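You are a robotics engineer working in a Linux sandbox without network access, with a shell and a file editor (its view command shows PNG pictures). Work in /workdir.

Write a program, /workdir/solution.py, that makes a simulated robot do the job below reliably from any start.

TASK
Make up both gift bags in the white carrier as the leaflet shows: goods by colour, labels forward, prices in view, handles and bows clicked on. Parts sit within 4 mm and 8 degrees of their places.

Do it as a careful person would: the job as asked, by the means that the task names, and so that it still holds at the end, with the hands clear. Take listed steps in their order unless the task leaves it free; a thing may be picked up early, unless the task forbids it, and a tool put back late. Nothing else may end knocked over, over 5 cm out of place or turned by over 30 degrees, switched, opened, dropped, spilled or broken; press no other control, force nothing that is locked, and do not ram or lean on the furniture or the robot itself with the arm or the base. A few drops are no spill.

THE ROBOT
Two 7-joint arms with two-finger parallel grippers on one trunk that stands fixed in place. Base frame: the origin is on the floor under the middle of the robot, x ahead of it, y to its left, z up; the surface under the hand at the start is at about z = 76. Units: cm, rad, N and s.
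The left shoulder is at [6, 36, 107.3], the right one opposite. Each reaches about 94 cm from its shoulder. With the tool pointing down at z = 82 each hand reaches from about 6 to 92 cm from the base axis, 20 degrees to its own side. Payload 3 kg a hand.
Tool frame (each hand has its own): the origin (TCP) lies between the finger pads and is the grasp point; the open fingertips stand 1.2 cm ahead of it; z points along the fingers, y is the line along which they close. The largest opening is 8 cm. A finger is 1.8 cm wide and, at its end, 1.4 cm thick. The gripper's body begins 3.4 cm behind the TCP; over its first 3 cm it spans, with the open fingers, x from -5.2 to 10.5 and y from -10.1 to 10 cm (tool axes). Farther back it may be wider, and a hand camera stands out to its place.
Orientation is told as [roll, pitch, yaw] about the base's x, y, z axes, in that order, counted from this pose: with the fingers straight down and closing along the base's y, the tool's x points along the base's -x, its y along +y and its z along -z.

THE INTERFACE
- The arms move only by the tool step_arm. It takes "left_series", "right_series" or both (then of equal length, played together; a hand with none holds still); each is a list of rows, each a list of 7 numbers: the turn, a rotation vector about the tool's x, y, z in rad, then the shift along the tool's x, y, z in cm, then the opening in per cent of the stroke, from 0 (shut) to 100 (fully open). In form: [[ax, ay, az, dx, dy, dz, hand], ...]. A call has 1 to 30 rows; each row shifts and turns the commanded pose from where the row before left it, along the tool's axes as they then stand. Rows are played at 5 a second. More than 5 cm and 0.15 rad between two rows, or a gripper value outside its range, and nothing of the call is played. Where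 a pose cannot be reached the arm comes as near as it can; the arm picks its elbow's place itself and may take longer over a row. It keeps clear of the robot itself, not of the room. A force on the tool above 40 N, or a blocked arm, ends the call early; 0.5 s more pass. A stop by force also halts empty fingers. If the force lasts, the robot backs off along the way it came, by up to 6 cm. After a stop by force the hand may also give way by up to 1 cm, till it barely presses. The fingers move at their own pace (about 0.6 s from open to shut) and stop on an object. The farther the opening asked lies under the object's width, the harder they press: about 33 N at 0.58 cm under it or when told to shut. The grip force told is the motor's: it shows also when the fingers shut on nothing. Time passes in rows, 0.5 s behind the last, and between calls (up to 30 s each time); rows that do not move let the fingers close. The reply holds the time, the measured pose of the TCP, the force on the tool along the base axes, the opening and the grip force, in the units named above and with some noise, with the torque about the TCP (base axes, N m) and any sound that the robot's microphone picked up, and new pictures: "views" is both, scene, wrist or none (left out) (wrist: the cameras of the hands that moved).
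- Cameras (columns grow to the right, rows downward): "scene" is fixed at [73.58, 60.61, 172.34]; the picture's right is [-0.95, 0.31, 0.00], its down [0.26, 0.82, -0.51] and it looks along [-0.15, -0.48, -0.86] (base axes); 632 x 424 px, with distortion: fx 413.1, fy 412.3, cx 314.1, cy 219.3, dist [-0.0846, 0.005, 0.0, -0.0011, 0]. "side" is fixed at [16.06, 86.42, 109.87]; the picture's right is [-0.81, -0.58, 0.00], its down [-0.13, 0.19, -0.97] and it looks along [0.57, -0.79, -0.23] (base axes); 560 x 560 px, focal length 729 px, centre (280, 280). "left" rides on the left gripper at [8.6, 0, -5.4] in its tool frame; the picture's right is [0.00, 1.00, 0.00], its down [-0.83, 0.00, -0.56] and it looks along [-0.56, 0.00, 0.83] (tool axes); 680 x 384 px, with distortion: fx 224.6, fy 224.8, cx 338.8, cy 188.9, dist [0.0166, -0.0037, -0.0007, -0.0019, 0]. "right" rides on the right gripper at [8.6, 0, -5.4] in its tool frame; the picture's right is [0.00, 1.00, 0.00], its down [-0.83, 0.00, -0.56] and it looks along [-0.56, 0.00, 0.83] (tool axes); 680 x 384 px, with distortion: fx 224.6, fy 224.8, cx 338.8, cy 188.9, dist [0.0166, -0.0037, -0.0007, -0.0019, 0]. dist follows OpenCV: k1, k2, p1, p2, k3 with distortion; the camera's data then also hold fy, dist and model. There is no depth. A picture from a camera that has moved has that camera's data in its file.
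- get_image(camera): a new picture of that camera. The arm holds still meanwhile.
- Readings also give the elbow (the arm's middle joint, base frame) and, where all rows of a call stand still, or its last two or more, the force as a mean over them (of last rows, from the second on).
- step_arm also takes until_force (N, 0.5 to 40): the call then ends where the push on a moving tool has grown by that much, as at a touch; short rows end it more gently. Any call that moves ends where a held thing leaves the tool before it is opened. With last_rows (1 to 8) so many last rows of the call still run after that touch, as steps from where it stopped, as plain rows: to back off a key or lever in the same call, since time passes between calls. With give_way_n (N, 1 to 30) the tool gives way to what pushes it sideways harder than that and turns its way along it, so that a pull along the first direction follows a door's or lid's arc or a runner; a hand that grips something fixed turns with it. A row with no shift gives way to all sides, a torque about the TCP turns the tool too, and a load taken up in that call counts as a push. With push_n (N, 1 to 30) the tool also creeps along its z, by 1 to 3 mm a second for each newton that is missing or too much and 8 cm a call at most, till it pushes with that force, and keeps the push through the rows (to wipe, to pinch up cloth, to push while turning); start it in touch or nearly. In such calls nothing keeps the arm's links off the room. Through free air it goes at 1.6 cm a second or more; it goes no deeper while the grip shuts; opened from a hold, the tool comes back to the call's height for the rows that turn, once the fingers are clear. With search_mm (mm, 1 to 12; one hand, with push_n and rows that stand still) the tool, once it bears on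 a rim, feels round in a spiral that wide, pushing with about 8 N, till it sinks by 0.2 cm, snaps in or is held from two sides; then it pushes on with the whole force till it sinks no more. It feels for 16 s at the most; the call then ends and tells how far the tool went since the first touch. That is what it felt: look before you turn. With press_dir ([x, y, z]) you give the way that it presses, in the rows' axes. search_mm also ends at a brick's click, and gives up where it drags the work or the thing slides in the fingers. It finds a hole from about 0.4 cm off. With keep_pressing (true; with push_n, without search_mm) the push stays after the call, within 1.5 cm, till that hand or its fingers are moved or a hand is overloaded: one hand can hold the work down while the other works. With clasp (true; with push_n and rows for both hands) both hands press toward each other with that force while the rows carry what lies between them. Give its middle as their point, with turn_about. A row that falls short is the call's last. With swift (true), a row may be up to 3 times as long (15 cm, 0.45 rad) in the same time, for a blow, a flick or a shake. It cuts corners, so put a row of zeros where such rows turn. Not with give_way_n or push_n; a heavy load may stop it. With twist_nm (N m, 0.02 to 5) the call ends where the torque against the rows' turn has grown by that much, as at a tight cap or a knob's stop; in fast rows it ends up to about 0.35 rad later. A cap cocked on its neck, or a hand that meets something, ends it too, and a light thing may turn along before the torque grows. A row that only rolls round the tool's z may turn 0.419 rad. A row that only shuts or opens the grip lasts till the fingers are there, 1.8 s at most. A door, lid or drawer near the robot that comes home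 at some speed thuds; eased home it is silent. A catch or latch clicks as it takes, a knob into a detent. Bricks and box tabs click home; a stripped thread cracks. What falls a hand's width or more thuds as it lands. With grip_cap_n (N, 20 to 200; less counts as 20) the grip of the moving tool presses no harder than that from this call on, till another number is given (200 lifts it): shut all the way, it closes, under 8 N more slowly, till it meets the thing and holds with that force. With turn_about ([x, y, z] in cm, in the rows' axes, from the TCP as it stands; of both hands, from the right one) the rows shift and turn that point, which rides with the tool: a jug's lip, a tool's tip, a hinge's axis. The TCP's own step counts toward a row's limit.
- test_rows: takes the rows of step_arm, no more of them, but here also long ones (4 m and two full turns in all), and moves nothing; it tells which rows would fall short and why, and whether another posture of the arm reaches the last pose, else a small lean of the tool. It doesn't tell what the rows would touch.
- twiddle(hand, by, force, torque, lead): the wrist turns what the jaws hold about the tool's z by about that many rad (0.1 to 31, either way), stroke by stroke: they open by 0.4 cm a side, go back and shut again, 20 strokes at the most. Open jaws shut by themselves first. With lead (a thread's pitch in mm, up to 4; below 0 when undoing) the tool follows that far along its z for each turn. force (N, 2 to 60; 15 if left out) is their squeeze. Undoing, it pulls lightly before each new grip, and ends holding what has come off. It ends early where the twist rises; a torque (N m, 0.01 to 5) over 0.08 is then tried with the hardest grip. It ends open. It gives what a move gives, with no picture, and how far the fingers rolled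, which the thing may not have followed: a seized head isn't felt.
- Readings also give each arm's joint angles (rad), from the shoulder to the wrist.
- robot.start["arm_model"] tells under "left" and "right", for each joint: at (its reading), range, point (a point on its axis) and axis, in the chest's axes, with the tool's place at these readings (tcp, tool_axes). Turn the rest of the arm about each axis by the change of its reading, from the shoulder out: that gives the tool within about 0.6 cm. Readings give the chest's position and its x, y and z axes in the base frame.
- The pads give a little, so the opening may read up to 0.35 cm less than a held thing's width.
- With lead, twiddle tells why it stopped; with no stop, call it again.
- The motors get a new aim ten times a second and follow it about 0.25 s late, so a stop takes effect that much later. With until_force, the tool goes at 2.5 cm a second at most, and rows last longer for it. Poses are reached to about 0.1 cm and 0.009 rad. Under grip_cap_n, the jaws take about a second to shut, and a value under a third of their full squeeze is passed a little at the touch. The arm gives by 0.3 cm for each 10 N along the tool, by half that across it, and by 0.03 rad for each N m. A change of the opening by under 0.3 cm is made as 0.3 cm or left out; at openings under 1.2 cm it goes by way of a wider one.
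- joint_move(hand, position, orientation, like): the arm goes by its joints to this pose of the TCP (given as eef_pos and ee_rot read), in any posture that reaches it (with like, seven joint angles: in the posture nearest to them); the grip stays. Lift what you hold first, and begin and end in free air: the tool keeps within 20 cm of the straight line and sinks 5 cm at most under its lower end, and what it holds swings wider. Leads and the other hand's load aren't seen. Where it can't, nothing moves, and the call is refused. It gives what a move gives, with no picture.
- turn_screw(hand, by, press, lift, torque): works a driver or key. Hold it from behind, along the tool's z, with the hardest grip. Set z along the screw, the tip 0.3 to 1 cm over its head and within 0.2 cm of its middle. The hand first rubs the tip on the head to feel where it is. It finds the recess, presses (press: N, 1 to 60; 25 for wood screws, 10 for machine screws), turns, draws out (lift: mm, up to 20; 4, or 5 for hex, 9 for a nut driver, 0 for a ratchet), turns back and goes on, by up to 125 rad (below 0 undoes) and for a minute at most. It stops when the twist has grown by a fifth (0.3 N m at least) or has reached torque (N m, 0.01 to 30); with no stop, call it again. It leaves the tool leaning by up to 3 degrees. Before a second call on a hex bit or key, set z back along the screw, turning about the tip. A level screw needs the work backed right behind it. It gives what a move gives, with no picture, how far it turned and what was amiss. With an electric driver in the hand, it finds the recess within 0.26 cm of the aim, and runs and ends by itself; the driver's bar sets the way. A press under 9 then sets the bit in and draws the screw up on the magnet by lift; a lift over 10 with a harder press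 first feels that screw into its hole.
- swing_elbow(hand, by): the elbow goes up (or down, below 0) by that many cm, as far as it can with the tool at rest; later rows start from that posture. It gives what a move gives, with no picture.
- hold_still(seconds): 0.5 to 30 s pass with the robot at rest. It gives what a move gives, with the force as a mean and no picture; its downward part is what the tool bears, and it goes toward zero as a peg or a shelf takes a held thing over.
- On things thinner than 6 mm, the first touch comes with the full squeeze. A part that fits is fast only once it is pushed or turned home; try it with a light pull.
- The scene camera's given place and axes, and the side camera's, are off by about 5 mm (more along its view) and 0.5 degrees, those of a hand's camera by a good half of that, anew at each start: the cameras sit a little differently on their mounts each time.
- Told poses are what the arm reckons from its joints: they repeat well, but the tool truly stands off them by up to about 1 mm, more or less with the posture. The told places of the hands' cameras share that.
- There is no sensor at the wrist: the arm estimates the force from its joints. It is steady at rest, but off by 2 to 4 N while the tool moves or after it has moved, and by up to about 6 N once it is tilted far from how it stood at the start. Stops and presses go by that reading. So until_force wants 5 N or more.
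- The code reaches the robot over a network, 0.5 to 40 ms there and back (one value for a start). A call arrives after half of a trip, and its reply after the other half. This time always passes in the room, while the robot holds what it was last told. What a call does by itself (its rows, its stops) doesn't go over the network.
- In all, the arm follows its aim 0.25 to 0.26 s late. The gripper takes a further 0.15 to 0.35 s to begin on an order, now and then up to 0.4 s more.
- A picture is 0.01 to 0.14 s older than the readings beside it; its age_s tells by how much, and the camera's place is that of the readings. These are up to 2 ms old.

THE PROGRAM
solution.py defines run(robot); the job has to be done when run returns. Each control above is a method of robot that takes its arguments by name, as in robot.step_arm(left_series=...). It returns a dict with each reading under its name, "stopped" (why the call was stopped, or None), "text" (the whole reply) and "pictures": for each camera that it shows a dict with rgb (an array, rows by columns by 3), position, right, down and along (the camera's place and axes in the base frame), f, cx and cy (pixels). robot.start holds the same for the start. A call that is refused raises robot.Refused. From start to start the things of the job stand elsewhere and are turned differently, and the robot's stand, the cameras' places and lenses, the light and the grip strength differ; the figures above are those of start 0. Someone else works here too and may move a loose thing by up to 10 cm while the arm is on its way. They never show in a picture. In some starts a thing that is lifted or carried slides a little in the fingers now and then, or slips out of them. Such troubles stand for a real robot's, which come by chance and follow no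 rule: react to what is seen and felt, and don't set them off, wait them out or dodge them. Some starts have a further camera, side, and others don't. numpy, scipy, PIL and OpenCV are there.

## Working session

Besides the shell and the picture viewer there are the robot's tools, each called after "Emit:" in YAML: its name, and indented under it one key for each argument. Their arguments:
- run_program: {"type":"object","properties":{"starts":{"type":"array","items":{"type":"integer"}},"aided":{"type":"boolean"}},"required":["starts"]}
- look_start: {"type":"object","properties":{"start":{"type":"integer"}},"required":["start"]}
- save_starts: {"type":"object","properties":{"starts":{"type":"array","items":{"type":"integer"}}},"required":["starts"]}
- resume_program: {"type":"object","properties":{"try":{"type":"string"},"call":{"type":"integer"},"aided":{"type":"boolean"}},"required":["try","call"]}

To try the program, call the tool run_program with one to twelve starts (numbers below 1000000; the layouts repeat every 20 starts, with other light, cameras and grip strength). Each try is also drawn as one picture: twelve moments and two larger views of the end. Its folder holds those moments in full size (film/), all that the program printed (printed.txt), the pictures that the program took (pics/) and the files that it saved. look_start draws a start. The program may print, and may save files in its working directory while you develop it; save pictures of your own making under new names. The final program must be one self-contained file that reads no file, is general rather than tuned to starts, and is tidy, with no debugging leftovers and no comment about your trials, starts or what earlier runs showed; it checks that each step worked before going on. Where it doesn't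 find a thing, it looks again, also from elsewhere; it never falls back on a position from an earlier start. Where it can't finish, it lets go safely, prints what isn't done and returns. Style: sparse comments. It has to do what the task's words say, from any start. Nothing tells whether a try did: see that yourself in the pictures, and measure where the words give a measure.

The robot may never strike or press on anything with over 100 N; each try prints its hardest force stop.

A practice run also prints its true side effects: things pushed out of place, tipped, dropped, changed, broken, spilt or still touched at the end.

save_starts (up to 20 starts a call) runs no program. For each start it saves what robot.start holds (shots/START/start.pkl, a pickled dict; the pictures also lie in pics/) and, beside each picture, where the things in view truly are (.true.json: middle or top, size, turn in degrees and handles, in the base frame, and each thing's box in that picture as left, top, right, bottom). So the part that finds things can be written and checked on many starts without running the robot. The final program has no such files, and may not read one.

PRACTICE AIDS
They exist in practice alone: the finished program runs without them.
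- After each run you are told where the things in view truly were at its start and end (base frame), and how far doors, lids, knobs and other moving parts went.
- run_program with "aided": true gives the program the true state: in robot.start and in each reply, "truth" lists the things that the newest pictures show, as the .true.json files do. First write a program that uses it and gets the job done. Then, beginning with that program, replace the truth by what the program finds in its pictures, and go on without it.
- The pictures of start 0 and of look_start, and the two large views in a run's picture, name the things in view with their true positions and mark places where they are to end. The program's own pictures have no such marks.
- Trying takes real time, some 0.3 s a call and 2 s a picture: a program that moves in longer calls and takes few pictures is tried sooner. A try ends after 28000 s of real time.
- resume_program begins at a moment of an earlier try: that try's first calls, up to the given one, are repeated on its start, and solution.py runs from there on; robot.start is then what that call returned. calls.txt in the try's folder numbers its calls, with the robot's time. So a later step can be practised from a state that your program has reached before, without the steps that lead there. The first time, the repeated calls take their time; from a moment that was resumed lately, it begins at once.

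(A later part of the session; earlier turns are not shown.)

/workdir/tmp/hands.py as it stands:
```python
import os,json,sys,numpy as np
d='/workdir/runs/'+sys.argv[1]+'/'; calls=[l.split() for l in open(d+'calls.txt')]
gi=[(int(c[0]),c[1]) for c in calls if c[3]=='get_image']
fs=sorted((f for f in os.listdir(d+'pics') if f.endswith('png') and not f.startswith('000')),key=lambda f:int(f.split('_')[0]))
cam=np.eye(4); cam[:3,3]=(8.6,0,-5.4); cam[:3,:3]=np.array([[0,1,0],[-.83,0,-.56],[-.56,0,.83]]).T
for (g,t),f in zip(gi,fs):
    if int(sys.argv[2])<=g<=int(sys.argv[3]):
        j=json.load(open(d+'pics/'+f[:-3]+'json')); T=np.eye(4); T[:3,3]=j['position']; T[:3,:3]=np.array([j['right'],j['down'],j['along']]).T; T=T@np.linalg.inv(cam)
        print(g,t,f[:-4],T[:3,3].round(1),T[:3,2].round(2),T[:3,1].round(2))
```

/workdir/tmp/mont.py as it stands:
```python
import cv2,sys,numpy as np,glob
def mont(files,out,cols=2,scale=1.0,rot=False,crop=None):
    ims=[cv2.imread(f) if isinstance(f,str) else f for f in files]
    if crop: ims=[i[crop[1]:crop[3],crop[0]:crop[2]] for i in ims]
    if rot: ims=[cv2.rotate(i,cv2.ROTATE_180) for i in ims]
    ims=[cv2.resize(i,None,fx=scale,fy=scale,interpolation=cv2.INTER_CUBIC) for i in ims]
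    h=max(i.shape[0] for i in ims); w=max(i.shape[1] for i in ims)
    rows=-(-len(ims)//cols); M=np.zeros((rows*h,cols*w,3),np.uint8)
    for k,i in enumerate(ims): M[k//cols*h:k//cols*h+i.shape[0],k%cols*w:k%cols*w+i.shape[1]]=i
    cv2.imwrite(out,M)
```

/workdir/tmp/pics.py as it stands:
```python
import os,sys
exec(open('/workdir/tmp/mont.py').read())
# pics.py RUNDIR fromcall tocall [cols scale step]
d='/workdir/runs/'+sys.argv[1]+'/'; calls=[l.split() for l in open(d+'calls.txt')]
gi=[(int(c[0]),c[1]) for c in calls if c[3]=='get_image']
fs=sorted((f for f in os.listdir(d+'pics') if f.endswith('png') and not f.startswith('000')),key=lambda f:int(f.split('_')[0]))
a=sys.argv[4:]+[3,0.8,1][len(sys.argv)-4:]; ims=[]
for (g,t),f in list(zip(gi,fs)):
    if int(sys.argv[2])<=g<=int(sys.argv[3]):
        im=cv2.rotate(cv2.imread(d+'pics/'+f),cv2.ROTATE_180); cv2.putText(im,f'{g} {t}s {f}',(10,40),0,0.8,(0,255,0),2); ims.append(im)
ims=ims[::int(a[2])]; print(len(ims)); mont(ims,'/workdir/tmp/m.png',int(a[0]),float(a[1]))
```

```bash
cd /workdir && python tmp/hands.py 035_start211 36 125 | cut -c1-200; sed -n 48,125p runs/035_start211/calls.txt | tr '\n' ';'; python tmp/pics.py 035_start211 38 100 4 0.5
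```

```text
36 58.1 045_right [ 62.7 -29.8 109.6] [-0.27  0.37 -0.89] [-0.16  0.89  0.42]
39 94.8 049_right [80.7 -6.  90.7] [ 0.33  0.09 -0.94] [-0.26  0.96  0.  ]
41 100.4 052_right [76.6  4.5 87.7] [ 0.7  -0.4  -0.59] [-0.5  -0.87 -0.  ]
43 105.5 054_right [ 81.8 -18.   95.7] [ 0.16  0.3  -0.94] [-0.87  0.5   0.01]
45 110.5 057_right [79.   3.1 91.1] [ 0.68 -0.39 -0.62] [0.5  0.87 0.  ]
47 116.3 059_right [ 86.4 -18.  100.1] [ 0.15  0.57 -0.81] [ 0.97 -0.26  0.  ]
49 123.4 063_right [86.7 -7.3 84.6] [ 0.49  0.24 -0.84] [ 0.87 -0.03  0.5 ]
63 155.3 080_left [53.5  8.1 92.8] [ 0.05 -0.05 -1.  ] [ 0.71  0.71 -0.  ]
65 161.0 083_left [67.4  1.1 90.6] [-0.33  0.09 -0.94] [-0.26 -0.97 -0.  ]
67 166.9 085_left [45.4 -8.8 82.8] [ 0.67  0.66 -0.34] [ 0.7  -0.71 -0.  ]
69 172.4 088_left [62.9 12.3 90.6] [-0.17 -0.29 -0.94] [ 0.87 -0.5  -0.  ]
71 176.7 090_left [64.9 -3.3 90.6] [-0.24  0.24 -0.94] [-0.71 -0.71  0.  ]
73 188.5 093_left [57.8  3.4 84.6] [ 0.   -0.26 -0.96] [1. 0. 0.]
80 203.5 101_left [57.6  3.4 86.2] [ 0.49  0.83 -0.26] [ 0.86 -0.5   0.  ]
82 210.4 103_right [67.7 -1.6 96.7] [-0.49  0.27 -0.83] [-0.5  -0.87  0.01]
84 213.1 105_right [ 62.    5.1 104.1] [-0.37 -0.1  -0.92] [ 0.26 -0.97  0.  ]
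87 222.9 109_left [57.8  3.3 86.3] [ 0.35  0.89 -0.27] [ 0.93 -0.37  0.  ]
89 229.7 111_right [66.3  1.8 99.2] [-0.34  0.08 -0.94] [-0.26 -0.97  0.01]
91 233.8 114_right [ 62.9  12.6 107. ] [-0.05 -0.06 -1.  ] [ 0.87 -0.5  -0.01]
97 241.7 120_left [55.4 -2.  85.5] [ 0.37  0.88 -0.28] [ 0.92 -0.39 -0.  ]
98 241.8 121_right [ 62.9  12.6 107. ] [-0.05 -0.06 -1.  ] [ 0.87 -0.5  -0.01]
103 257.7 127_left [65.4 49.1 90.1] [ 0.  0. -1.] [-0.01  1.    0.  ]
110 271.1 135_left [73.3  1.9 88.3] [ 0.01  0.01 -1.  ] [0.03 1.   0.01]
112 275.2 137_right [ 71.1 -18.2  92.8] [-0.01  0.55 -0.83] [-1.    0.    0.01]
114 280.1 140_right [55.3 -9.1 92.9] [ 0.48  0.27 -0.84] [-0.49  0.87  0.  ]
124 294.6 150_left [73.2  1.8 90.3] [ 0. -0. -1.] [ 0.03  1.   -0.  ]
125 294.7 151_right [55.3 -9.1 92.9] [ 0.48  0.27 -0.84] [-0.49  0.87  0.  ]
48 123.4 s step_arm;49 123.4 s get_image;50 124.8 s step_arm;51 126.9 s step_arm;52 128.6 s step_arm;53 130.5 s step_arm;54 131.8 s step_arm;55 139.8 s step_arm;56 141.0 s step_arm;57 142.3 s step_arm;58 144.7 s step_arm;59 146.1 s step_arm;60 147.8 s step_arm;61 151.6 s step_arm;62 155.2 s step_arm;63 155.3 s get_image;64 160.9 s step_arm;65 161.0 s get_image;66 166.8 s step_arm;67 166.9 s get_image;68 172.4 s step_arm;69 172.4 s get_image;70 176.7 s step_arm;71 176.7 s get_image;72 188.4 s step_arm;73 188.5 s get_image;74 189.6 s step_arm;75 191.6 s step_arm;76 193.3 s step_arm;77 195.1 s step_arm;78 196.4 s step_arm;79 203.5 s step_arm;80 203.5 s get_image;81 210.3 s step_arm;82 210.4 s get_image;83 213.1 s step_arm;84 213.1 s get_image;85 221.3 s step_arm;86 222.9 s step_arm;87 222.9 s get_image;88 229.6 s step_arm;89 229.7 s get_image;90 233.7 s step_arm;91 233.8 s get_image;92 234.9 s step_arm;93 236.2 s step_arm;94 238.4 s step_arm;95 239.8 s step_arm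;96 241.7 s step_arm;97 241.7 s get_image;98 241.8 s get_image;99 248.7 s step_arm;100 250.3 s step_arm;101 256.9 s step_arm;102 257.7 s step_arm;103 257.7 s get_image;104 258.9 s step_arm;105 261.0 s step_arm;106 262.7 s step_arm;107 263.9 s step_arm;108 265.4 s step_arm;109 271.0 s step_arm;110 271.1 s get_image;111 275.1 s step_arm;112 275.2 s get_image;113 280.1 s step_arm;114 280.1 s get_image;115 282.9 s step_arm;116 283.8 s step_arm;117 285.4 s step_arm;118 286.9 s step_arm;119 288.8 s step_arm;120 289.8 s step_arm;121 291.8 s step_arm;122 292.9 s step_arm;123 294.6 s step_arm;124 294.6 s get_image;125 294.7 s get_image;20
```

View /workdir/tmp/m.png

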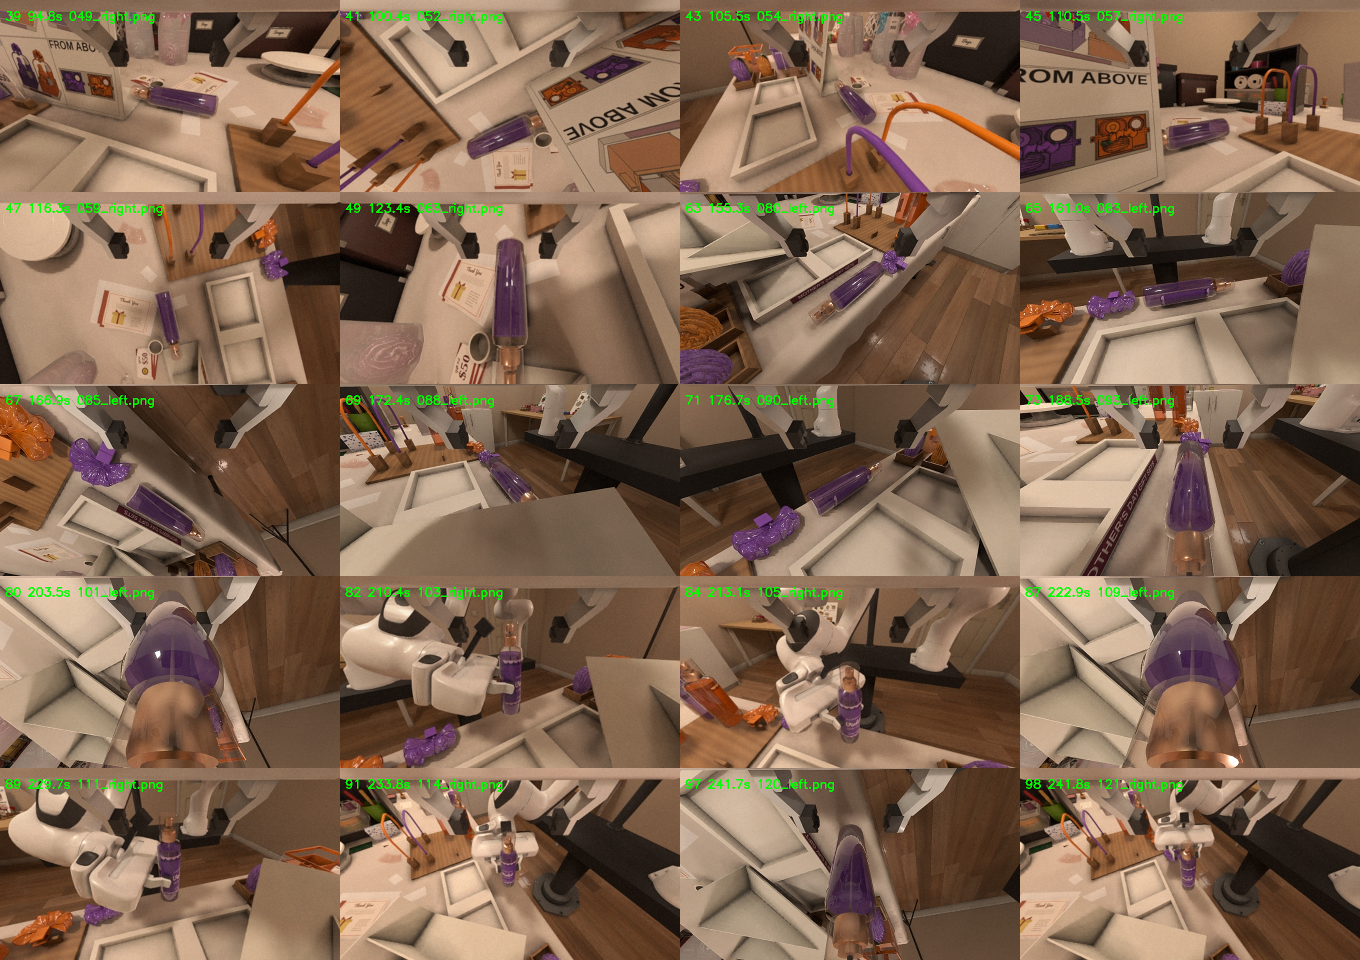

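```bash
cd /workdir && cat src/k_work.py src/m_main.py
```

```text
# ---------------------------------------------------------------- handling the parts

# How high above its seat a part meets the rim that it has to pass.
ENTRY = {"tote": 1.45, "flag": 2.5, "pouf": 2.5, "gel": 9.05, "mist": 9.05, "handle": 2.55, "bow": 1.2}
CLICKING = ("handle", "bow")
SETBACKS = 4


class Astray(Trouble):
    """A thing is not where it was thought to be."""

    def __init__(self, thing, what):
        super().__init__(f"the {thing.name} {what}")
        self.thing = thing


def grips(arm, grasp):
    least = 0.3 if grasp.use == SHIFTS else 0.45 * grasp.width - 0.03
    return least < arm.width < grasp.width + 0.8


def sidesteps(kind):
    """The small changes of place to try in turn for a part that sticks; the first and the last are none."""
    along, across = ([frame(s * 0.17 * axis) for s in (1, -1)] for axis in (EX, EY))
    about = [turn(EZ, s * (1.3 if kind in ("tote", "handle") else 4)) for s in (1, -1)]
    return [np.eye(4), *across, *(about if kind == "bow" else along), *(across if kind == "bow" else about), np.eye(4)]


class Job:
    def __init__(self, rig):
        self.rig, self.shunned, self.redone, self.trusted, self.inspected = rig, [], [], None, None

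    def measure(self, views, *things, spreads=None):
        return measure(things, views, self.rig.known(*things), spreads)

    def expect(self, views, *things, spreads=None):
        """Measures things that must be there. One that was just found anew, or shows dimly in a hand, is trusted once."""
        trusted, self.trusted = self.trusted, None
        for thing in self.measure(views, *things, spreads=spreads):
            if thing is not trusted:
                self.trusted = thing if thing.holder and thing.clarity > 0.75 else None
                raise Astray(thing, "is not where it was")

    def look(self, thing, points, count, distance, views=()):
        """More pictures of a thing, by the nearer free hand if it can take them."""
        rig, found = self.rig, []
        for arm in sorted(rig.arms, key=lambda arm: -arm.side * thing.middle[1]):
            if len(found) < max(2, count - 1) and not arm.load:
                if not arm.other.load:
                    rig.clear(arm)
                found += glances(rig, arm, points, [thing], count - len(found), distance, from_above, [*views, *found])
        return [*views, *found]

    def seek(self, thing):
        """Looks for a thing round where it was last; if it has gone from there, all over the table."""
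        rig, line = self.rig, [thing]
        if thing.pose is None:
            found = find(thing, circuit(rig, 2), rig.known(), fallen=True)
        else:
            while line[0].host:
                line.insert(0, line[0].host)
            rig.withdraw()
            with rig.wary([lathe([(13, 0), (13, thing.shape.high[2])], BULK, 12)], shift(*thing.middle[:2], TABLE)):
                before, views = line[0].pose, self.look(line[0], ring(*thing.middle[:2], TABLE + 4, 7, 12), 5, 26)
            found = not any(t.adrift or self.measure(views, t) for t in line) and within(line[0], before, 1.5, 180)
            found = found or audit(rig, views + circuit(rig), thing)
            if thing.host and not within(thing, thing.host.pose @ thing.seat, 0.8, 8):
                thing.placed = False
        if not found:
            thing.lodge(None)
            thing.pose, thing.adrift = None, False
            raise Trouble(f"the {thing.name} was not found")
        self.trusted = thing

    def inspect(self, part):
        """Finds a part's pose anew from close by, for those that can lie in ways that look alike from afar."""
        before, views = part.pose, self.look(part, dots(part), 5, 2.4 * part.shape.radius)
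        others = self.rig.known(part)
        lead = refined(part, before, views, others, spread_for(part, before)).score - SURE[part.kind] - 0.05
        if not find(part, views, others, max(lead, 0)) or not within(part, before, 4, 181):
            part.put(before)
            self.expect(views, part)
        self.inspected = part.pose

    def take(self, arm, part, grasp):
        """Shuts the hand on a part that it stands off from."""
        rig, goal = self.rig, part.pose @ grasp.frame
        for away, speed, force in ((STANDOFF - 1.5, 6, None), (1.5, 2.5, 7), (0, 1.5, 6)):
            # The force reading is rough, so a touch counts only if it comes twice.
            target = goal @ shift(0, 0, -away)
            if all(apart(arm.pose, target)[0] > 0.4 and rig.creep(arm, target, speed, until_force=force) for _ in range(2)):
                break
        if apart(arm.pose, goal)[0] < 0.4:
            rig.set_jaws(arm, 0)
            if grips(arm, grasp):
                part.lodge(None)
                arm.load, arm.grasp, part.holder = part, grasp, arm
                part.put(part.pose)
                part.squash(arm.width / grasp.width)
                return
        self.shunned.append((arm, grasp))
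        rig.set_jaws(arm, grasp.opening)
        rig.slide(arm, goal @ shift(0, 0, -STANDOFF), 6)
        raise Astray(part, "could not be taken")

    def let_go(self, arm):
        arm.disown()
        self.rig.set_jaws(arm, arm.grasp.opening)
        self.rig.slide(arm, arm.aim @ shift(0, 0, -STANDOFF), 6)

    def still_held(self, arm):
        part = arm.load
        if part and not grips(arm, arm.grasp):
            part.adrift = True
            self.let_go(arm)
            raise Astray(part, "slipped out of the hand")

    def stand_off(self, arm, part, grasp):
        arm.opening = grasp.opening
        if not self.rig.reach(arm, part.pose @ grasp.frame @ shift(0, 0, -STANDOFF)):
            self.shunned.append((arm, grasp))
            raise Trouble(f"no free way for the {arm.name} hand")

    def fetch(self, part, step):
        rig, arm, lift = self.rig, step.arm, lift_of(part)
        rig.clear(arm)
        self.stand_off(arm, part, step.grasp)
        self.expect([rig.shoot(arm)], part, spreads=[GLANCED])
        part.origin = part.pose
        self.take(arm, part, step.grasp)
        rig.must(rig.slide(arm, moved(arm.aim, (0, 0, lift)), 5))
        self.still_held(arm)

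    def drag(self, part, step):
        rig, arm, touch = self.rig, step.arm, part.pose @ step.grasp.frame
        rig.clear(arm)
        self.stand_off(arm, part, step.grasp)
        any(rig.creep(arm, moved(touch, (0, 0, height)), speed, until_force=force)
            for height, speed, force in ((2, 4, None), (-0.8, 1.5, 6)))
        rig.slide(arm, moved(arm.aim, (step.pose - part.pose)[:3, 3]), 2.5, until_force=20, push_n=9,
                  press_dir=(-arm.aim[2, :3]).tolist())
        rig.slide(arm, moved(arm.aim, (0, 0, 4)), 4, still=2)
        arm.aim, part.pose, part.adrift = arm.pose, step.pose, True
        self.seek(part)

    def carry(self, part, pose):
        arm = part.holder
        self.rig.clear(arm)
        self.rig.must(not self.rig.reach(arm, pose @ inv(arm.grip)) and f"no free way for the {part.name}")
        self.still_held(arm)

    def watch(self, part, host=None, drop=0):
        """Measures a held part by pictures from both hands; tells whether it is held much as was thought."""
        rig, arm, before = self.rig, part.holder, part.pose
        things, count, wish = [part, host] if host else [part], 2, from_aside
        points = np.vstack([dots(part)] + [dots(t, t.shape.high[2] - 3) for t in things[1:]])
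        subjects, aiming = things, host and part.kind == "bow"
        if aiming:
            points, subjects, count = apply(part.pose, ring(0, 0, 0.6, 1.2, 16)), [host], 3
            wish = lambda ways: 2 * from_aside(ways) + 1.5 * (ways @ host.pose[:3, 1]) ** 2
        elif part.kind in BOTTLES:
            wish = lambda ways: from_aside(ways) + 1.2 * ways @ part.pose[:3, 1]
        sweep = [Thing("hand", None, moved(arm.pose, (0, 0, -f * drop)), PALM) for f in (0.5, 1)]
        views = [rig.shoot(arm)]
        views += glances(rig, arm.other, points, subjects, count, 17, wish, views, sweep)
        self.still_held(arm)
        if not part.faced:
            self.measure(views, part)
            orient(part, views, rig.known(part))
        self.expect(views, *things)
        if aiming:
            sharpen(part, host, views, rig.known(*things))
        return within(part, before, 1.5, 10)

    def rest(self, part, pose, careful=True):
        rig, arm, lift = self.rig, part.holder, LIFT[part.kind]
        self.carry(part, moved(pose, (0, 0, lift)))
        careful = careful and standing(pose)
        if careful and not self.watch(part, drop=lift):
            return
        any(rig.creep(arm, moved(pose, (0, 0, height)) @ inv(arm.grip), speed, until_force=6)
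            for height, speed in ((lift - 0.5, 2.5), (1, 2.5), (-1, 1)))
        self.let_go(arm)
        part.put(moved(pose, (part.pose - pose)[:3, 3] * (1, 1, 0)))
        if careful:
            self.expect([rig.shoot(a) for a in rig.arms], part)

    def hand_over(self, part, step):
        rig, giver, taker = self.rig, part.holder, part.holder.other
        self.carry(part, step.pose)
        if self.watch(part) and passable(giver.grasp._replace(frame=inv(giver.grip)), step.taken, step.slack):
            self.stand_off(taker, part, step.taken)
            self.still_held(giver)
            self.expect([rig.shoot(a) for a in rig.arms], part, spreads=[GLANCED])
            self.take(taker, part, step.taken)
            self.let_go(giver)
            self.still_held(taker)

    def lower(self, part, goal):
        """Lets a part down over the goal till it touches; returns how high above the goal that is."""
        rig, arm, entry = self.rig, part.holder, ENTRY[part.kind]
        height = lambda: part.pose[2, 3] - goal[2, 3]
        for level, speed in ((height(), 2.5), (entry + 1.2, 2.5), (entry + 0.3, 1.5), (entry - 0.8, 1), (0.7, 2.5), (-1, 1)):
            for _ in range(4):
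                stop = level < height() + 0.3 and rig.creep(arm, moved(goal, (0, 0, level)) @ inv(arm.grip), speed, until_force=6)
                if not rig.fell_short(stop):
                    break
            if stop:
                break
        self.still_held(arm)
        return height()

    def press(self, part, clicks):
        """Presses a part home, harder each time; tells whether it has clicked or else withstands a light pull."""
        rig, arm = self.rig, part.holder
        for force in (13, 21, 31):
            if rig.clicks == clicks:
                rig.slide(arm, moved(arm.aim, (0, 0, -0.4 - force / 12)), 0.8, until_force=force)
        if rig.clicks > clicks:
            return True
        home, loads = arm.pose, []
        for height in (0.1, 1):
            rig.slide(arm, moved(home, (0, 0, height)), 1, still=3)
            loads.append(arm.force[2])
        rig.slide(arm, home, 1, until_force=12)
        return loads[1] < min(loads[0], 0) - 3.5

    def insert(self, part, goal):
        """Lets a lined-up part down into its seat, and presses it home if it is to click; tells whether it went."""
        rig, arm, clicks, least = self.rig, part.holder, self.rig.clicks, np.inf
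        for sidestep in sidesteps(part.kind):
            if np.isfinite(least):
                rig.must(rig.slide(arm, moved(arm.aim, (0, 0, 0.8)), 2.5))
            height = self.lower(part, goal @ sidestep)
            if height < 0.45 or rig.clicks > clicks:
                break
            if height < least - 0.12:
                least, goal = height, goal @ sidestep
        if part.kind in CLICKING:
            return rig.clicks > clicks or -0.7 < height < 0.95 and self.press(part, clicks)
        return -0.7 < height < 0.45

    def seat(self, part, host, seat):
        rig, arm, hover, before = self.rig, part.holder, HOVER[part.kind], host.pose
        self.carry(part, moved(host.pose @ seat, (0, 0, hover)))
        steady = self.watch(part, host, hover)
        host.put(levelled(host.pose))
        if not within(host, before, 0.7, 5):
            host.put(before)
            raise Astray(host, "has moved")
        if steady and not part.faced:
            part.put(part.pose @ turn(EZ, 120 if part.kind == "mist" else 180))
        elif steady:
            goal = host.pose @ seat
            rig.must(rig.creep(arm, moved(goal, (0, 0, hover)) @ inv(arm.grip)))
            if not self.insert(part, goal):
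                rig.slide(arm, moved(arm.aim, (0, 0, hover - part.pose[2, 3] + goal[2, 3])), 4)
                raise Trouble(f"the {part.name} did not go in")
            self.let_go(arm)
            if not self.verify(part, host, seat, part.kind in CLICKING):
                raise Astray(part, "is not in its seat")

    def dropped_in(self, part, host, seat, clicked):
        """Looks whether a part that slipped out over its seat has dropped into it."""
        goal = host.pose @ seat
        if np.linalg.norm((part.pose - goal)[:2, 3]) > 1.5:
            return False
        part.put(goal)
        if part.kind in BOTTLES:
            orient(part, self.look(part, dots(part), 4, 20), self.rig.known(part))
        part.adrift = not self.verify(part, host, seat, clicked)
        if part.adrift or part.kind in CLICKING and not clicked:
            part.lodge(*(None, None) if part.adrift else (host, seat))
        return not part.adrift

    def verify(self, part, host, seat, fast):
        """Tells whether a part is in its seat. If it isn't fast there, and sits askew, it is to be set anew, twice at most."""
        part.lodge(host, seat)
        views, left, stood = [self.rig.shoot(a) for a in self.rig.arms], part.pose, host.pose
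        for closer in (False, True):
            if closer:
                host.put(stood)
                part.put(left)
                views = self.look(part, dots(part, part.shape.middle[2]), 3, 17, views)
            lost = part in self.measure(views, part, host, spreads=(RELEASED, None))
            host.put(levelled(host.pose))
            part.placed = fast or not lost and within(part, host.pose @ seat, 0.3 if part.kind == "pouf" else 0.7, 6)
            part.askew = not part.placed
            if part.placed:
                return True
        part.placed = self.redone.count(part) > 1 and not lost
        self.redone.append(part)
        return not lost

    def jolted(self, bottle):
        """Looks at the loose goods next to a bottle that has toppled; tells whether any have to be set anew."""
        near = [t for t in self.rig.known() if t.placed and t.kind in ("flag", "pouf")
                and np.linalg.norm((t.middle - bottle.middle)[:2]) < 20]
        for part in near:
            part.adrift = not self.verify(part, part.host, part.seat, False)
        return not all(part.placed for part in near)

    def advance(self, part, host, seat):
        """Plans a part's way anew, and does the first step of it."""
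        vague = part.kind == "bow" or not part.faced or not standing(part.pose)
        if vague and not (part.holder or part.host) and part.pose is not self.inspected:
            self.inspect(part)
        step = plan(self.rig, part, host and host.pose @ seat, self.shunned)
        if step is None:
            raise Astray(part, "cannot be handled as it is")
        if step.action == "drag":
            self.drag(part, step)
        elif not part.holder:
            self.fetch(part, step)
        elif step.action == "rest":
            self.rest(part, step.pose)
        elif step.action == "pass":
            self.hand_over(part, step)
        else:
            self.seat(part, host, seat)

    def install(self, part, host=None, seat=None):
        """Works a part into its seat or, with no host, onto its foot."""
        self.shunned, astray, setbacks, clicks = [], part if part.pose is None or part.adrift else None, 0, self.rig.clicks
        for _ in range(25):
            try:
                if part.holder and setbacks:
                    self.rig.play(part.holder, [], 3)
                    self.still_held(part.holder)
                if astray is part and host and part.adrift and self.dropped_in(part, host, seat, self.rig.clicks > clicks):
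                    astray = None
                if astray and not astray.holder:
                    fell = astray.adrift and astray.kind in BOTTLES
                    self.seek(astray)
                    if fell and not standing(astray.pose) and self.jolted(astray):
                        break
                astray = None
                if part.placed if host else not part.holder and standing(part.pose):
                    return
                if host and host.kind != "carrier" and not host.placed:
                    break
                self.advance(part, host, seat)
            except Trouble as trouble:
                print(trouble)
                astray, setbacks = getattr(trouble, "thing", None), setbacks + 1
                if part.pose is None or host and host.pose is None or setbacks > SETBACKS:
                    break
        if part.holder:
            self.put_down(part)

    def put_down(self, part):
        """Frees the hand: at a bare place, or where the part came from, or else on whatever lies below."""
        rig, arm, step = self.rig, part.holder, plan(self.rig, part, None)
        with suppress(Trouble):
            self.rest(part, step.pose if step else part.origin, careful=False)
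        if arm.load:
            for _ in range(2):
                rig.slide(arm, moved(arm.aim, (0, 0, TABLE - dots(part)[:, 2].min() - 1)), 2.5, until_force=6)
            self.let_go(arm)
        part.adrift = True


# ---------------------------------------------------------------- the job

Task = namedtuple("Task", "stage parts host seat")


def tasks(rig, named):
    """What the leaflet shows, in its order: for each seat the parts that will do, and the thing that it is in."""
    left, right = colours_shown(named["leaflet"], rig.overview)
    found = [Task(1, [named[f"{colour} tote"]], named["carrier"], pocket)
             for colour, pocket in ((right, POCKETS[1]), (left, POCKETS[0]))]
    order = [(2, kind, colour) for colour in (right, left) for kind in ("flag", "pouf")]
    order += [(stage, kind, colour) for stage, kind in ((3, "gel"), (3, "mist"), (4, "handle"), (5, "bow"))
              for colour in (left, right)]
    for stage, kind, colour in order:
        parts = [t for t in rig.things if t.kind == kind and t.colour in (None, colour)]
        found.append(Task(stage, parts, named[f"{colour} {'handle' if kind == 'bow' else 'tote'}"], SEAT[kind]))
    return found


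def is_done(task):
    return any(part.host is task.host and part.placed for part in task.parts)


def is_ready(task):
    return task.host.pose is not None and (task.host.placed or task.stage == 1)


def handiest(rig, task):
    def cost(part):
        step = part.pose is not None and plan(rig, part, task.host.pose @ task.seat)
        return step.cost if step else np.inf
    free = [part for part in task.parts if part.host is task.host] or [part for part in task.parts if not part.placed]
    return min(free, key=cost) if len(free) > 1 else free[0]


def work(rig, todo):
    job, tries = Job(rig), np.zeros(len(todo))
    # A lying bottle is stood up first, while the bags are not yet in the way.
    for bottle in rig.known():
        if bottle.kind in BOTTLES and not standing(bottle.pose):
            job.install(bottle)
    while True:
        due = [i for i, task in enumerate(todo) if tries[i] < 3 and is_ready(task) and not is_done(task)]
        if not due:
            return
        i = min(due, key=lambda i: (todo[i].stage, tries[i]))
        tries[i] += 1
        job.install(handiest(rig, todo[i]), todo[i].host, todo[i].seat)


def run(robot):
    rig, todo = Rig(robot), []
    try:
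        take_stock(rig)
        named = {t.name: t for t in rig.things}
        rig.must(named["leaflet"].pose is None and "the leaflet was not found")
        todo = tasks(rig, named)
        work(rig, todo)
    except Trouble as trouble:
        print(trouble)
    with suppress(Trouble):
        rig.withdraw()
    undone = [f"{task.parts[0].name} onto {task.host.name}" for task in todo if not is_done(task)]
    undone += [f"the {thing.name} sits askew" for thing in rig.things if thing.placed and thing.askew]
    print("Both bags are made up." if todo and not undone else "Not done: " + (", ".join(undone) or "both bags"))
```

```bash
cd /workdir && cat build.sh; cat src/x_dev.py; cat src/g_motion.py
```

```text
#!/bin/bash
# build.sh -> final solution.py ; build.sh dev [FILE...] -> with dev helpers ; build.sh resume RUNDIR CALL [FILE...]
cd /workdir
if [ "$1" = dev ]; then shift; cat src/[a-m]_*.py src/x_dev.py "$@" > solution.py
elif [ "$1" = resume ]; then (cat src/[a-m]_*.py src/x_dev.py; echo "RESUME=('/workdir/runs/$2',$3)"; shift 3; cat /dev/null "$@") > solution.py
else cat src/[a-m]_*.py > solution.py; fi
python -c "import ast;ast.parse(open('/workdir/solution.py').read())" && wc -l solution.py


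# ================================================================ development only
import pickle, time, sys, traceback, os, re
np.set_printoptions(precision=2, suppress=True, linewidth=220)
NAMES = {'gift tote': 'tote', 'rose pouf': 'pouf', 'shower gel': 'gel', 'body mist': 'mist', 'tote handle': 'handle', 'clip bow': 'bow', 'price flag': 'flag', 'bag carrier': 'carrier'}
def p6(T): return np.r_[T[:3, 3], Rotation.from_matrix(T[:3, :3]).as_euler('xyz', degrees=True)]
def s6(T): x = p6(T); return '[%.2f %.2f %.2f|%.1f %.1f %.1f]' % tuple(x)
def from_truth(ts):
    out = []
    for t in ts:
        k = [v for n, v in NAMES.items() if n in t['name']]
        if not k: continue
        k = k[0]; c = {'purple': 'purple', 'violet': 'purple', 'orange': 'orange', 'citrus': 'orange'}.get(t['name'].split()[0])
        out.append(Thing(k, c, upright(*t['centre'], t['yaw']) @ turn(EX, t['tilt'] if k != 'flag' else -t['tilt']) @ shift(0, 0, -t['size'][2] / 2))); out[-1].t = t
    return out
LOG, TAG, TRACE, CALLS, TRUTH, T0 = [], [''], [], [0], [None], time.time()
def note(*a): TRACE.append(' '.join(str(x) for x in a))
class Proxy:
    def __init__(s, r): s.r = r; s.start = r.start; s.Refused = r.Refused
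    def __getattr__(s, n):
        def call(**k):
            CALLS[0] += 1; rep = getattr(s.r, n)(**k)
            if n == 'get_image': TRUTH[0] = rep.get('truth'); return rep
            h = 'left' if 'left_series' in k or k.get('hand') == 'left' else 'right'
            extra = [l for l in rep['text'].split('\n') if not re.match(r'(time|left_|right_|chest|truth|(left|right) joints allow)', l) and l.strip()]
            opts = {a: (np.round(b, 2).tolist() if a == 'press_dir' else b) for a, b in k.items() if 'series' not in a and a not in ('position', 'orientation', 'like')}
            note('  #%d %.1f %s %s' % (CALLS[0], rep['time'], h[0], n if n != 'step_arm' else len(k[h + '_series'])), opts or '', np.round(rep[h + '_eef_pos'], 2), 'F', np.round(rep[h + '_ft_force'], 1), 'w', rep[h + '_grip_width'], ' / '.join(extra)[:260])
            return rep
        return call
def versus(t):
    c = [u for u in from_truth(TRUTH[0] or []) if u.name == t.name]
    if not c or t.pose is None: return ''
    mid = apply(t.pose, (0, 0, c[0].t['size'][2] / 2)); u = min(c, key=lambda u: np.linalg.norm(u.t['centre'] - mid))
    return 'err %s yaw %.1f tilt %.1f/%s' % (mid - u.t['centre'], (heading(t.pose[:3, 0]) - u.t['yaw'] + 180) % 360 - 180, np.degrees(np.arccos(min(1, t.pose[2, 2]))), u.t['tilt'])
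def _shoot(self, arm):
    r = self.robot.get_image(camera=arm.name); pic = r['pictures'][arm.name]
    v = View(pic, arm.lens, arm.bodies()[:1] + arm.other.bodies()); v.id = len(LOG)
    LOG.append(dict(tag=TAG[0], hand=arm.name, pic={k: x for k, x in pic.items() if k != 'rgb'}, png=cv2.imencode('.jpg', pic['rgb'], [1, 97, cv2.IMWRITE_JPEG_SAMPLING_FACTOR, cv2.IMWRITE_JPEG_SAMPLING_FACTOR_444])[1], lens=arm.lens, truth=r.get('truth'), time=self.reply['time'],
                    poses={a.name: a.pose for a in self.arms}, widths={a.name: a.width for a in self.arms}, joints={a.name: a.joints for a in self.arms}, things=[(t.kind, t.colour, t.pose) for t in self.known()]))
    note('  #%d view %d %s' % (CALLS[0], v.id, arm.name[0])); return v
Rig.shoot = _shoot
_fit = fit
SCORES = {}
def fit(beliefs, views, *a):
    r = _fit(beliefs, views, *a)
    for b in beliefs: SCORES.setdefault(b.thing, []).append(b)
    return r
_measure, _find = measure, find
def measure(things, views, others, spreads=None):
    SCORES.clear(); old = [t.pose for t in things]; r = _measure(things, views, others, spreads)
    for t, T in zip(things, old):
        m = frame(t.shape.middle); S = SCORES[t]
        note('    fit', [getattr(v, 'id', -1) for v in views], t.name, 's' + '/'.join('%.2f' % b.score for b in S[:2] + S[2:][-2:]), 'n%d' % S[-1].support, 'd', s6(inv(T @ m) @ t.pose @ m), versus(t), 'LOST' * (t in r))
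    return r
def find(thing, views, others, *a, **k):
    SCORES.clear(); r = _find(thing, views, others, *a, **k)
    note('    find', thing.name, r, 's%.2f' % max([b.score for S in SCORES.values() for b in S] + [0]), s6(thing.pose) if r else '', 'unfaced' * (not thing.faced), versus(thing) if len(LOG) > 16 else '')
    return r
_sharpen = sharpen
def sharpen(bow, handle, views, others):
    SCORES.clear(); T = bow.pose; _sharpen(bow, handle, views, others)
    note('    fit clip', ['%.2f' % b.score for S in SCORES.values() for b in S], 'd', s6(inv(T) @ bow.pose), versus(bow))
_plan = plan
def plan(*a):
    t = time.time(); r = _plan(*a)
    if time.time() - t > 8: note('   plan took %.0fs' % (time.time() - t))
    return r
def wrap(name):
    f = getattr(Job, name)
    def g(self, *a, **k):
        part = [x for x in a if isinstance(x, Thing)][:1]; old = TAG[0]
        TAG[0] = (part[0].name + ' ' if part else '') + name
        st = [x for x in a if isinstance(x, Step)]
        if name != 'lower': note(TAG[0].upper() if name == 'install' else ' ' + TAG[0], *(['%s %s c%.1f w%.1f' % (st[0].arm.name, st[0].action, st[0].cost, st[0].grasp.width), s6(st[0].grasp.frame)] if st else []))
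        if name == 'install': checkpoint(self.rig, part[0].name)
        try: r = f(self, *a, **k)
        except Trouble as e: note('   !!', name, type(e).__name__, e); raise
        finally: TAG[0] = old
        if name == 'lower': note('   height %.2f' % r)
        if name == 'install': note(' = %s' % part[0].name, s6(inv(a[1].pose @ a[2]) @ part[0].pose) if part[0].pose is not None and len(a) > 1 and a[1].pose is not None else None, part[0].placed, 'real %.0fs' % (time.time() - T0))
        return r
    setattr(Job, name, g)
for _n in [n for n in vars(Job) if n in ('install', 'fetch', 'rest', 'hand_over', 'seat', 'seek', 'inspect', 'verify', 'put_down', 'lower', 'drag', 'jolted')]: wrap(_n)
STATES = {}
def checkpoint(rig, name):
    idx = {id(t): i for i, t in enumerate(rig.things)}
    STATES[CALLS[0]] = dict(name=name, things=[(t.kind, t.colour, t.pose, t.faced, idx.get(id(t.host))) for t in rig.things], arms=[(a.aim, a.opening, a.lens.fix, a.lens.white) for a in rig.arms])
    note('checkpoint', CALLS[0])
def restore(rig, run, call):
    S = pickle.load(open(run + '/states.pkl', 'rb'))[call]; CALLS[0] = call
    rig.things = [Thing(*t[:3]) for t in S['things']]
    for t, s in zip(rig.things, S['things']):
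        t.faced = s[3]; t.lodge(None if s[4] is None else rig.things[s[4]], None if s[4] is None else inv(rig.things[s[4]].pose) @ t.pose); t.placed = s[4] is not None
    for a, s in zip(rig.arms, S['arms']): a.aim, a.opening, a.lens.fix, a.lens.white = s
    for s in pickle.load(open(run + '/log.pkl', 'rb'))[:16]:
        h = s['hand']; o = 'left' if h == 'right' else 'right'; s['lens'] = rig.arms[h == 'right'].lens; LOG.append(s)
        rig.overview.append(View(dict(s['pic'], rgb=cv2.imdecode(s['png'], 1)), s['lens'], [(fingers(8), s['poses'][h]), (PALM, s['poses'][o])]))
    survey_table(rig)
def dump():
    pickle.dump([dict(s, lens=(s['lens'].fix, s['lens'].white)) for s in LOG], open('log.pkl', 'wb'))
    pickle.dump(STATES, open('states.pkl', 'wb')); open('trace.txt', 'w').write('\n'.join(TRACE) + '\n')
_run, RESUME = run, None
def run(robot):
    global take_stock
    try:
        if RESUME: take_stock = lambda rig: restore(rig, *RESUME)
        _run(Proxy(robot))
    except BaseException:
        note(traceback.format_exc()); print(''.join(traceback.format_exc().splitlines(True)[-3:]))
    dump(); print('real %.0fs calls %d' % (time.time() - T0, CALLS[0]))


# ---------------------------------------------------------------- moving the arms

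class Trouble(Exception):
    """A step did not go as meant."""


class Arm:
    def __init__(self, name):
        self.name, self.side, self.lens = name, 1 if name == "left" else -1, Lens()
        self.home = upright(40, 44 * self.side, 112, 0) @ DOWN
        self.opening = 8.0
        self.aim = self.pose = self.joints = self.width = self.force = self.other = None
        self.load = self.grip = self.grasp = None

    def disown(self):
        if self.load.holder is self:
            self.load.squash(1)
            self.load.holder = None
        self.load = None

    def bodies(self):
        return [(fingers(round(self.width, 1)), self.pose), (PALM, self.pose)]


def links(hand, q):
    """Tool frames, and the centres of balls that fill the arm behind the hand."""
    T, points, axes = chain(hand, q)
    elbow, wrist, across = points[:, 3], points[:, 5], axes[:, 5]
    balls = [wrist + t * (elbow - wrist) + s * 6 * (1 - t) * across for t in (0, 0.2, 0.4) for s in (-1, 0, 1)]
    balls += [wrist + t * (elbow - wrist) for t in (0.6, 0.8, 1)] + [(wrist + T[:, :3, 3] - 20.7 * T[:, :3, 2]) / 2]
    return T, np.stack(balls, 1)


def bulk_of(hand, q):
    """Centres of balls that fill a whole arm, down to its foot."""
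    shoulder, elbow = chain(hand, q[None])[1][0, [0, 3]]
    foot = shoulder + (2, -2 * np.sign(shoulder[1]), -32)
    return np.vstack([links(hand, q[None])[1][0], np.linspace(shoulder, elbow, 5)[1:-1], np.linspace(foot, foot + 32 * EZ, 6)])


def strain(q):
    """How awkward postures are: near a joint's end, or with the forearm rolled far."""
    near = np.clip(0.5 - np.minimum(q - JOINT_LOW, JOINT_HIGH - q), 0, None)
    return 10 * (near ** 2).sum(-1) + 0.25 * q[..., 4] ** 2 + 0.3 * q[..., 2] ** 2


class Space:
    """All that one arm has to keep clear of, as points."""
    BALL = 6.5

    def __init__(self, things, arm, other=None):
        """The other arm is given as its tool frame, posture and opening."""
        self.arm, clouds = arm, [apply(t.pose, t.shape.skin) for t in things]
        self.balls = None
        if other:
            clouds += [apply(other[0], shape.skin) for shape in (PALM, fingers(round(other[2], 1)))]
            self.balls = bulk_of(arm.other.name, other[1])
        self.points = np.vstack(clouds)
        self.tree = cKDTree(self.points)

    def near(self, T, shape):
        return self.points[self.tree.query_ball_point(apply(T, shape.middle), shape.radius + 2, return_sorted=False)]

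    def room(self, T, shape):
        """The clearance of a body, up to 3 cm."""
        room = min(shape.clearance(T, self.near(T, shape)), apply(T, shape.corners)[:, 2].min() - TABLE)
        if self.balls is not None:
            room = min(room, shape.clearance(T, self.balls, self.BALL + 4) - self.BALL - 1)
        return room

    def least(self, shape, frames, need):
        """What a body has to spare, beyond the clearance needed, at the tightest of these frames; else zero."""
        spare = np.inf
        for T in frames:
            spare = min(spare, self.room(T, shape) - need)
            if spare <= 0:
                return 0
        return spare

    def ball_room(self, balls):
        room = np.minimum(self.tree.query(balls, distance_upper_bound=self.BALL + 5)[0], balls[..., 2] - TABLE)
        if self.balls is not None:
            room = np.minimum(room, np.linalg.norm(balls[..., None, :] - self.balls, axis=-1).min(-1) - self.BALL - 2)
        return room - self.BALL

    def arm_room(self, q):
        return self.ball_room(links(self.arm.name, q)[1]).min(1)

    def hand_room(self, T, opening, load=None, sag=0):
        """The clearance of the hand and its load (shape, grip), also if that should slide down by the sag."""
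        room = min(self.room(T, PALM), self.room(T, fingers(round(opening, 1))))
        if load:
            room = min(room, self.room(T @ load[1], load[0]))
        if load and sag > 1:
            room = min(room, self.room(shift(0, 0, -sag) @ T @ load[1], load[0]) + 1)
        return room


def pace(frames):
    """The running count of rows that a chain of frames needs."""
    far = np.linalg.norm(np.diff(frames[:, :3, 3], axis=0), axis=1) / 4.0
    wide = np.linalg.norm(rotvec(frames[:-1, :3, :3].transpose(0, 2, 1) @ frames[1:, :3, :3]), axis=1) / 0.125
    return np.r_[0, np.cumsum(np.maximum(far, wide) + 1e-6)]


def eased(rows):
    """Fractions of the way for a move of so many rows, with a gentle start and end."""
    steps = np.ones(int(rows) + 2)
    steps[[0, -1]] = 0.5
    return np.cumsum(steps) / steps.sum()


def between(A, B, fractions):
    turning = rotvec(inv(A) @ B)
    return [frame(A[:3, 3] + f * (B[:3, 3] - A[:3, 3]), A[:3, :3] @ spin(f * turning)) for f in fractions]


def route(arm, goal, posture, space, brink):
    """Tool frames to the goal along straight legs in joint space that touch nothing, or None."""
    load, opening = arm.load and (arm.load.shape, arm.grip), max(arm.opening, arm.width)
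    ends, stances = np.array([arm.aim, goal]), np.array([arm.joints, posture])
    rooms = np.minimum([space.hand_room(T, opening, load) for T in ends], space.arm_room(stances))
    if rooms[1] < -0.3:
        return None
    rooms = np.minimum(rooms, [space.hand_room(T, opening, load) for T in chain(arm.name, stances)[0]])

    def free(q, margin, sag):
        """Whether postures keep the margin; less is asked near the ends."""
        frames = chain(arm.name, q)[0]
        away = frames[:, None, :3, 3] - ends[:, :3, 3]
        need = (np.minimum(rooms, margin / 2) - 0.15 + margin / 10 * np.linalg.norm(away, axis=2)).min(1).clip(None, margin)
        sags = np.linalg.norm(away[..., :2], axis=2).min(1).clip(0, sag)
        return (space.arm_room(q) >= need).all() and all(
            space.hand_room(frames[i], opening, load, sags[i]) >= need[i] for i in np.argsort(np.arange(len(q)) % 4))

    def leg(a, b, margin, sag):
        fine = np.linspace(0, 1, 40)
        rows = pace(chain(arm.name, a + fine[:, None] * (b - a))[0])
        along = lambda fractions: a + np.interp(fractions * rows[-1], rows, fine)[:, None] * (b - a)
        if free(along(np.linspace(0, 1, int(2 * rows[-1]) + 3)), margin, sag):
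            return list(chain(arm.name, along(eased(rows[-1] * 2 / margin)))[0])

    def search(lifts, *spare):
        """The shortest way by postures near the two ends; a load is kept over the table where that can be done."""
        stops = [postures(arm.name, [arm.home])[0][0]]
        for T, q in zip(ends, stances):
            frames = np.array([moved(T, by) for by in (*lifts, -9 * T[:3, 2], -5 * T[:3, 2])])
            stops += list(solve_arm(arm.name, frames, np.tile(q, (len(frames), 1)), 15)[0])
        stops, legs = np.array([*stances, *(q for q in stops if free(q[None], *spare))]), {}
        lengths = np.linalg.norm((stops[:, None] - stops) * (2.5, 2.5, 1, 2, 0.7, 1, 0.7), axis=2) + 0.05
        lengths += bool(load) * np.clip(brink + 4 - chain(arm.name, stops)[0][:, 0, 3], 0, 5)
        for _ in range(400):
            before, way = dijkstra(lengths, indices=0, return_predecessors=True)[1], [1]
            while way[0] > 0:
                way.insert(0, before[way[0]])
            if way[0] < 0:
                break
            pairs = list(zip(way, way[1:]))
            for i, j in pairs[:1] + pairs[:0:-1]:
                legs[i, j] = legs.get((i, j)) or leg(stops[i], stops[j], *spare)
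                if not legs[i, j]:
                    lengths[i, j] = lengths[j, i] = np.inf
                    break
            else:
                return [T for pair in pairs for T in legs[pair]][:-1] + [goal]

    usual = [(0, 0, 6), (0, 0, 14), (-10, 0, 5), (-12, 0, 14), (-22, 8 * arm.side, 22), (0, 0, 19), (0, 0, 24)]
    wider = usual + list(itertools.product((-12, -5, 0), (-8, 0, 8), (3, 10)))
    tries = [(usual, 2.0, 3)] + [(wider, 1.2, 3)] * bool(load) + [(wider, 1.2, 0)]
    return next(filter(None, (search(*terms) for terms in tries)), None)


class Rig:
    """The two arms, their cameras, and the things known to be about them."""
    SHORT = "the pose was not reached"

    def __init__(self, robot):
        self.robot, self.things, self.fences, self.overview, self.clicks = robot, [], [], [], 0
        self.brink = 0.0
        self.left, self.right = self.arms = [Arm(h) for h in HANDS]
        self.left.other, self.right.other = self.right, self.left
        self.read(robot.start)
        for arm in self.arms:
            arm.aim = arm.pose

    def read(self, reply):
        self.reply = reply
        self.clicks += sum(line.count("click") + line.count("snap") for line in reply["text"].splitlines() if "heard" in line)
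        for arm in self.arms:
            R = Rotation.from_euler("xyz", reply[arm.name + "_ee_rot"]).as_matrix() @ DOWN[:3, :3]
            arm.pose, arm.joints = frame(reply[arm.name + "_eef_pos"], R), np.array(reply[arm.name + "_joint angles"])
            arm.width, arm.force = reply[arm.name + "_grip_width"], np.array(reply[arm.name + "_ft_force"])
            if arm.load:
                arm.load.pose = arm.pose @ arm.grip

    def call(self, control, **arguments):
        try:
            self.read(getattr(self.robot, control)(**{k: v for k, v in arguments.items() if v is not None}))
        except self.robot.Refused as refusal:
            raise Trouble(f"the robot refused a move: {refusal}") from None

    def known(self, *but):
        return [t for t in self.things if t.pose is not None and t not in but]

    def space(self, arm, *but, alone=False, also=()):
        other = None if alone else (arm.other.pose, arm.other.joints, arm.other.width)
        return Space([*self.known(arm.load, *but), *self.fences, *also], arm, other)

    @contextmanager
    def wary(self, solids, pose=np.eye(4)):
        """Keeps the arms out of a space in which anything may stand."""
        self.fences.append(Thing("unknown", None, pose, Shape(solids, step=2.5)))
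        try:
            yield
        finally:
            self.fences.pop()

    def play(self, arm, path, still=0, **options):
        """Leads the tool through these frames; returns why it stopped early, or None."""
        frames = [arm.aim]
        for T in path:
            count = int(np.divide(apart(frames[-1], T), (4.8, 8.3)).max()) + 1
            frames += between(frames[-1], T, np.arange(1, count + 1) / count)
        frames += frames[-1:] * still
        rows = [[*rotvec(D), *D[:3, 3], arm.opening / 0.08] for D in (inv(A) @ B for A, B in zip(frames, frames[1:]))]
        for i in range(0, len(rows), 30):
            self.call("step_arm", **{arm.name + "_series": np.array(rows[i:i + 30]).tolist()}, **options)
            arm.aim = frames[min(i + 30, len(rows))]
            far, wide = apart(arm.pose, arm.aim)
            if self.reply["stopped"] or far > 1.5 or wide > 5:
                arm.aim = arm.pose
                return self.reply["stopped"] or self.SHORT
        return None

    def slide(self, arm, goal, speed=10.0, **options):
        """A straight move at so many cm a second."""
        far, wide = apart(arm.aim, goal)
        return self.play(arm, between(arm.aim, goal, eased(max(5 * far / speed, wide / 6))), **options)

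    def creep(self, arm, goal, speed=4.0, **options):
        """A straight move that makes up for how far the tool now stands from its aim."""
        return self.slide(arm, goal @ inv(arm.pose) @ arm.aim, speed, **options)

    def fell_short(self, stop):
        """Whether a move ended for want of reach, and not at a touch."""
        return bool(stop) and "reach" in stop

    def must(self, stop):
        if stop:
            raise Trouble(stop)

    def reach(self, arm, goal, posture=None, still=2):
        """Moves round all that is known, if there is a way; tells whether there was."""
        if np.less(apart(arm.aim, goal), (0.01, 0.1)).all():
            return True
        if np.less(apart(arm.aim, goal), (0.6, 3)).all():
            return not self.slide(arm, goal, 3)
        if posture is None:
            posture = next((q[0] for q, ok in (postures(arm.name, [goal], m) for m in (0.08, 0.02)) if ok[0]), None)
        for again in (False, True):
            path = posture is not None and route(arm, goal, posture, self.space(arm), self.brink)
            if not path:
                return False
            stop = self.play(arm, path, still)
            if not stop or again or not self.fell_short(stop):
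                break
            with suppress(Trouble):
                self.call("swing_elbow", hand=arm.name, by=20)
        self.must(not self.fell_short(stop) and stop)
        return not stop

    def park(self, arm):
        if not self.reach(arm, arm.home, still=0):
            return False
        easy = postures(arm.name, [arm.home])[0][0]
        for share in (1, 0.5, 1):
            if np.abs(arm.joints - easy).max() > 0.7 and not arm.load:
                like = arm.joints + share * (easy - arm.joints)
                with suppress(Trouble):
                    self.call("joint_move", hand=arm.name, position=arm.home[:3, 3].tolist(), orientation=[0, 0, 0],
                              like=like.tolist())
                    arm.aim = arm.pose
        return True

    def clear(self, arm):
        """Sends the other hand home; this one goes first if it is in the way."""
        return self.park(arm.other) or self.park(arm) and self.park(arm.other)

    def withdraw(self):
        """Sends the empty hands home, in whichever order works."""
        for arm in self.arms * 2:
            if not arm.load:
                self.park(arm)

    def set_jaws(self, arm, opening, **options):
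        arm.opening = float(np.clip(opening, 0, 8))
        return self.play(arm, [], 2, **options)

    def shoot(self, arm):
        picture = self.robot.get_image(camera=arm.name)["pictures"][arm.name]
        return View(picture, arm.lens, arm.bodies()[:1] + arm.other.bodies())


def facing(eye, target, roll=0.0, raised=0.0):
    """The tool frame whose camera looks from the eye to the target, seen so many degrees clear of the fingers."""
    along = unit(np.subtract(target, eye))
    right = unit(np.cross(EZ, along))
    return frame(eye, np.array([right, np.cross(along, right), along]).T) @ turn(EZ, roll) @ turn(EX, -raised) @ inv(CAMERA)
```

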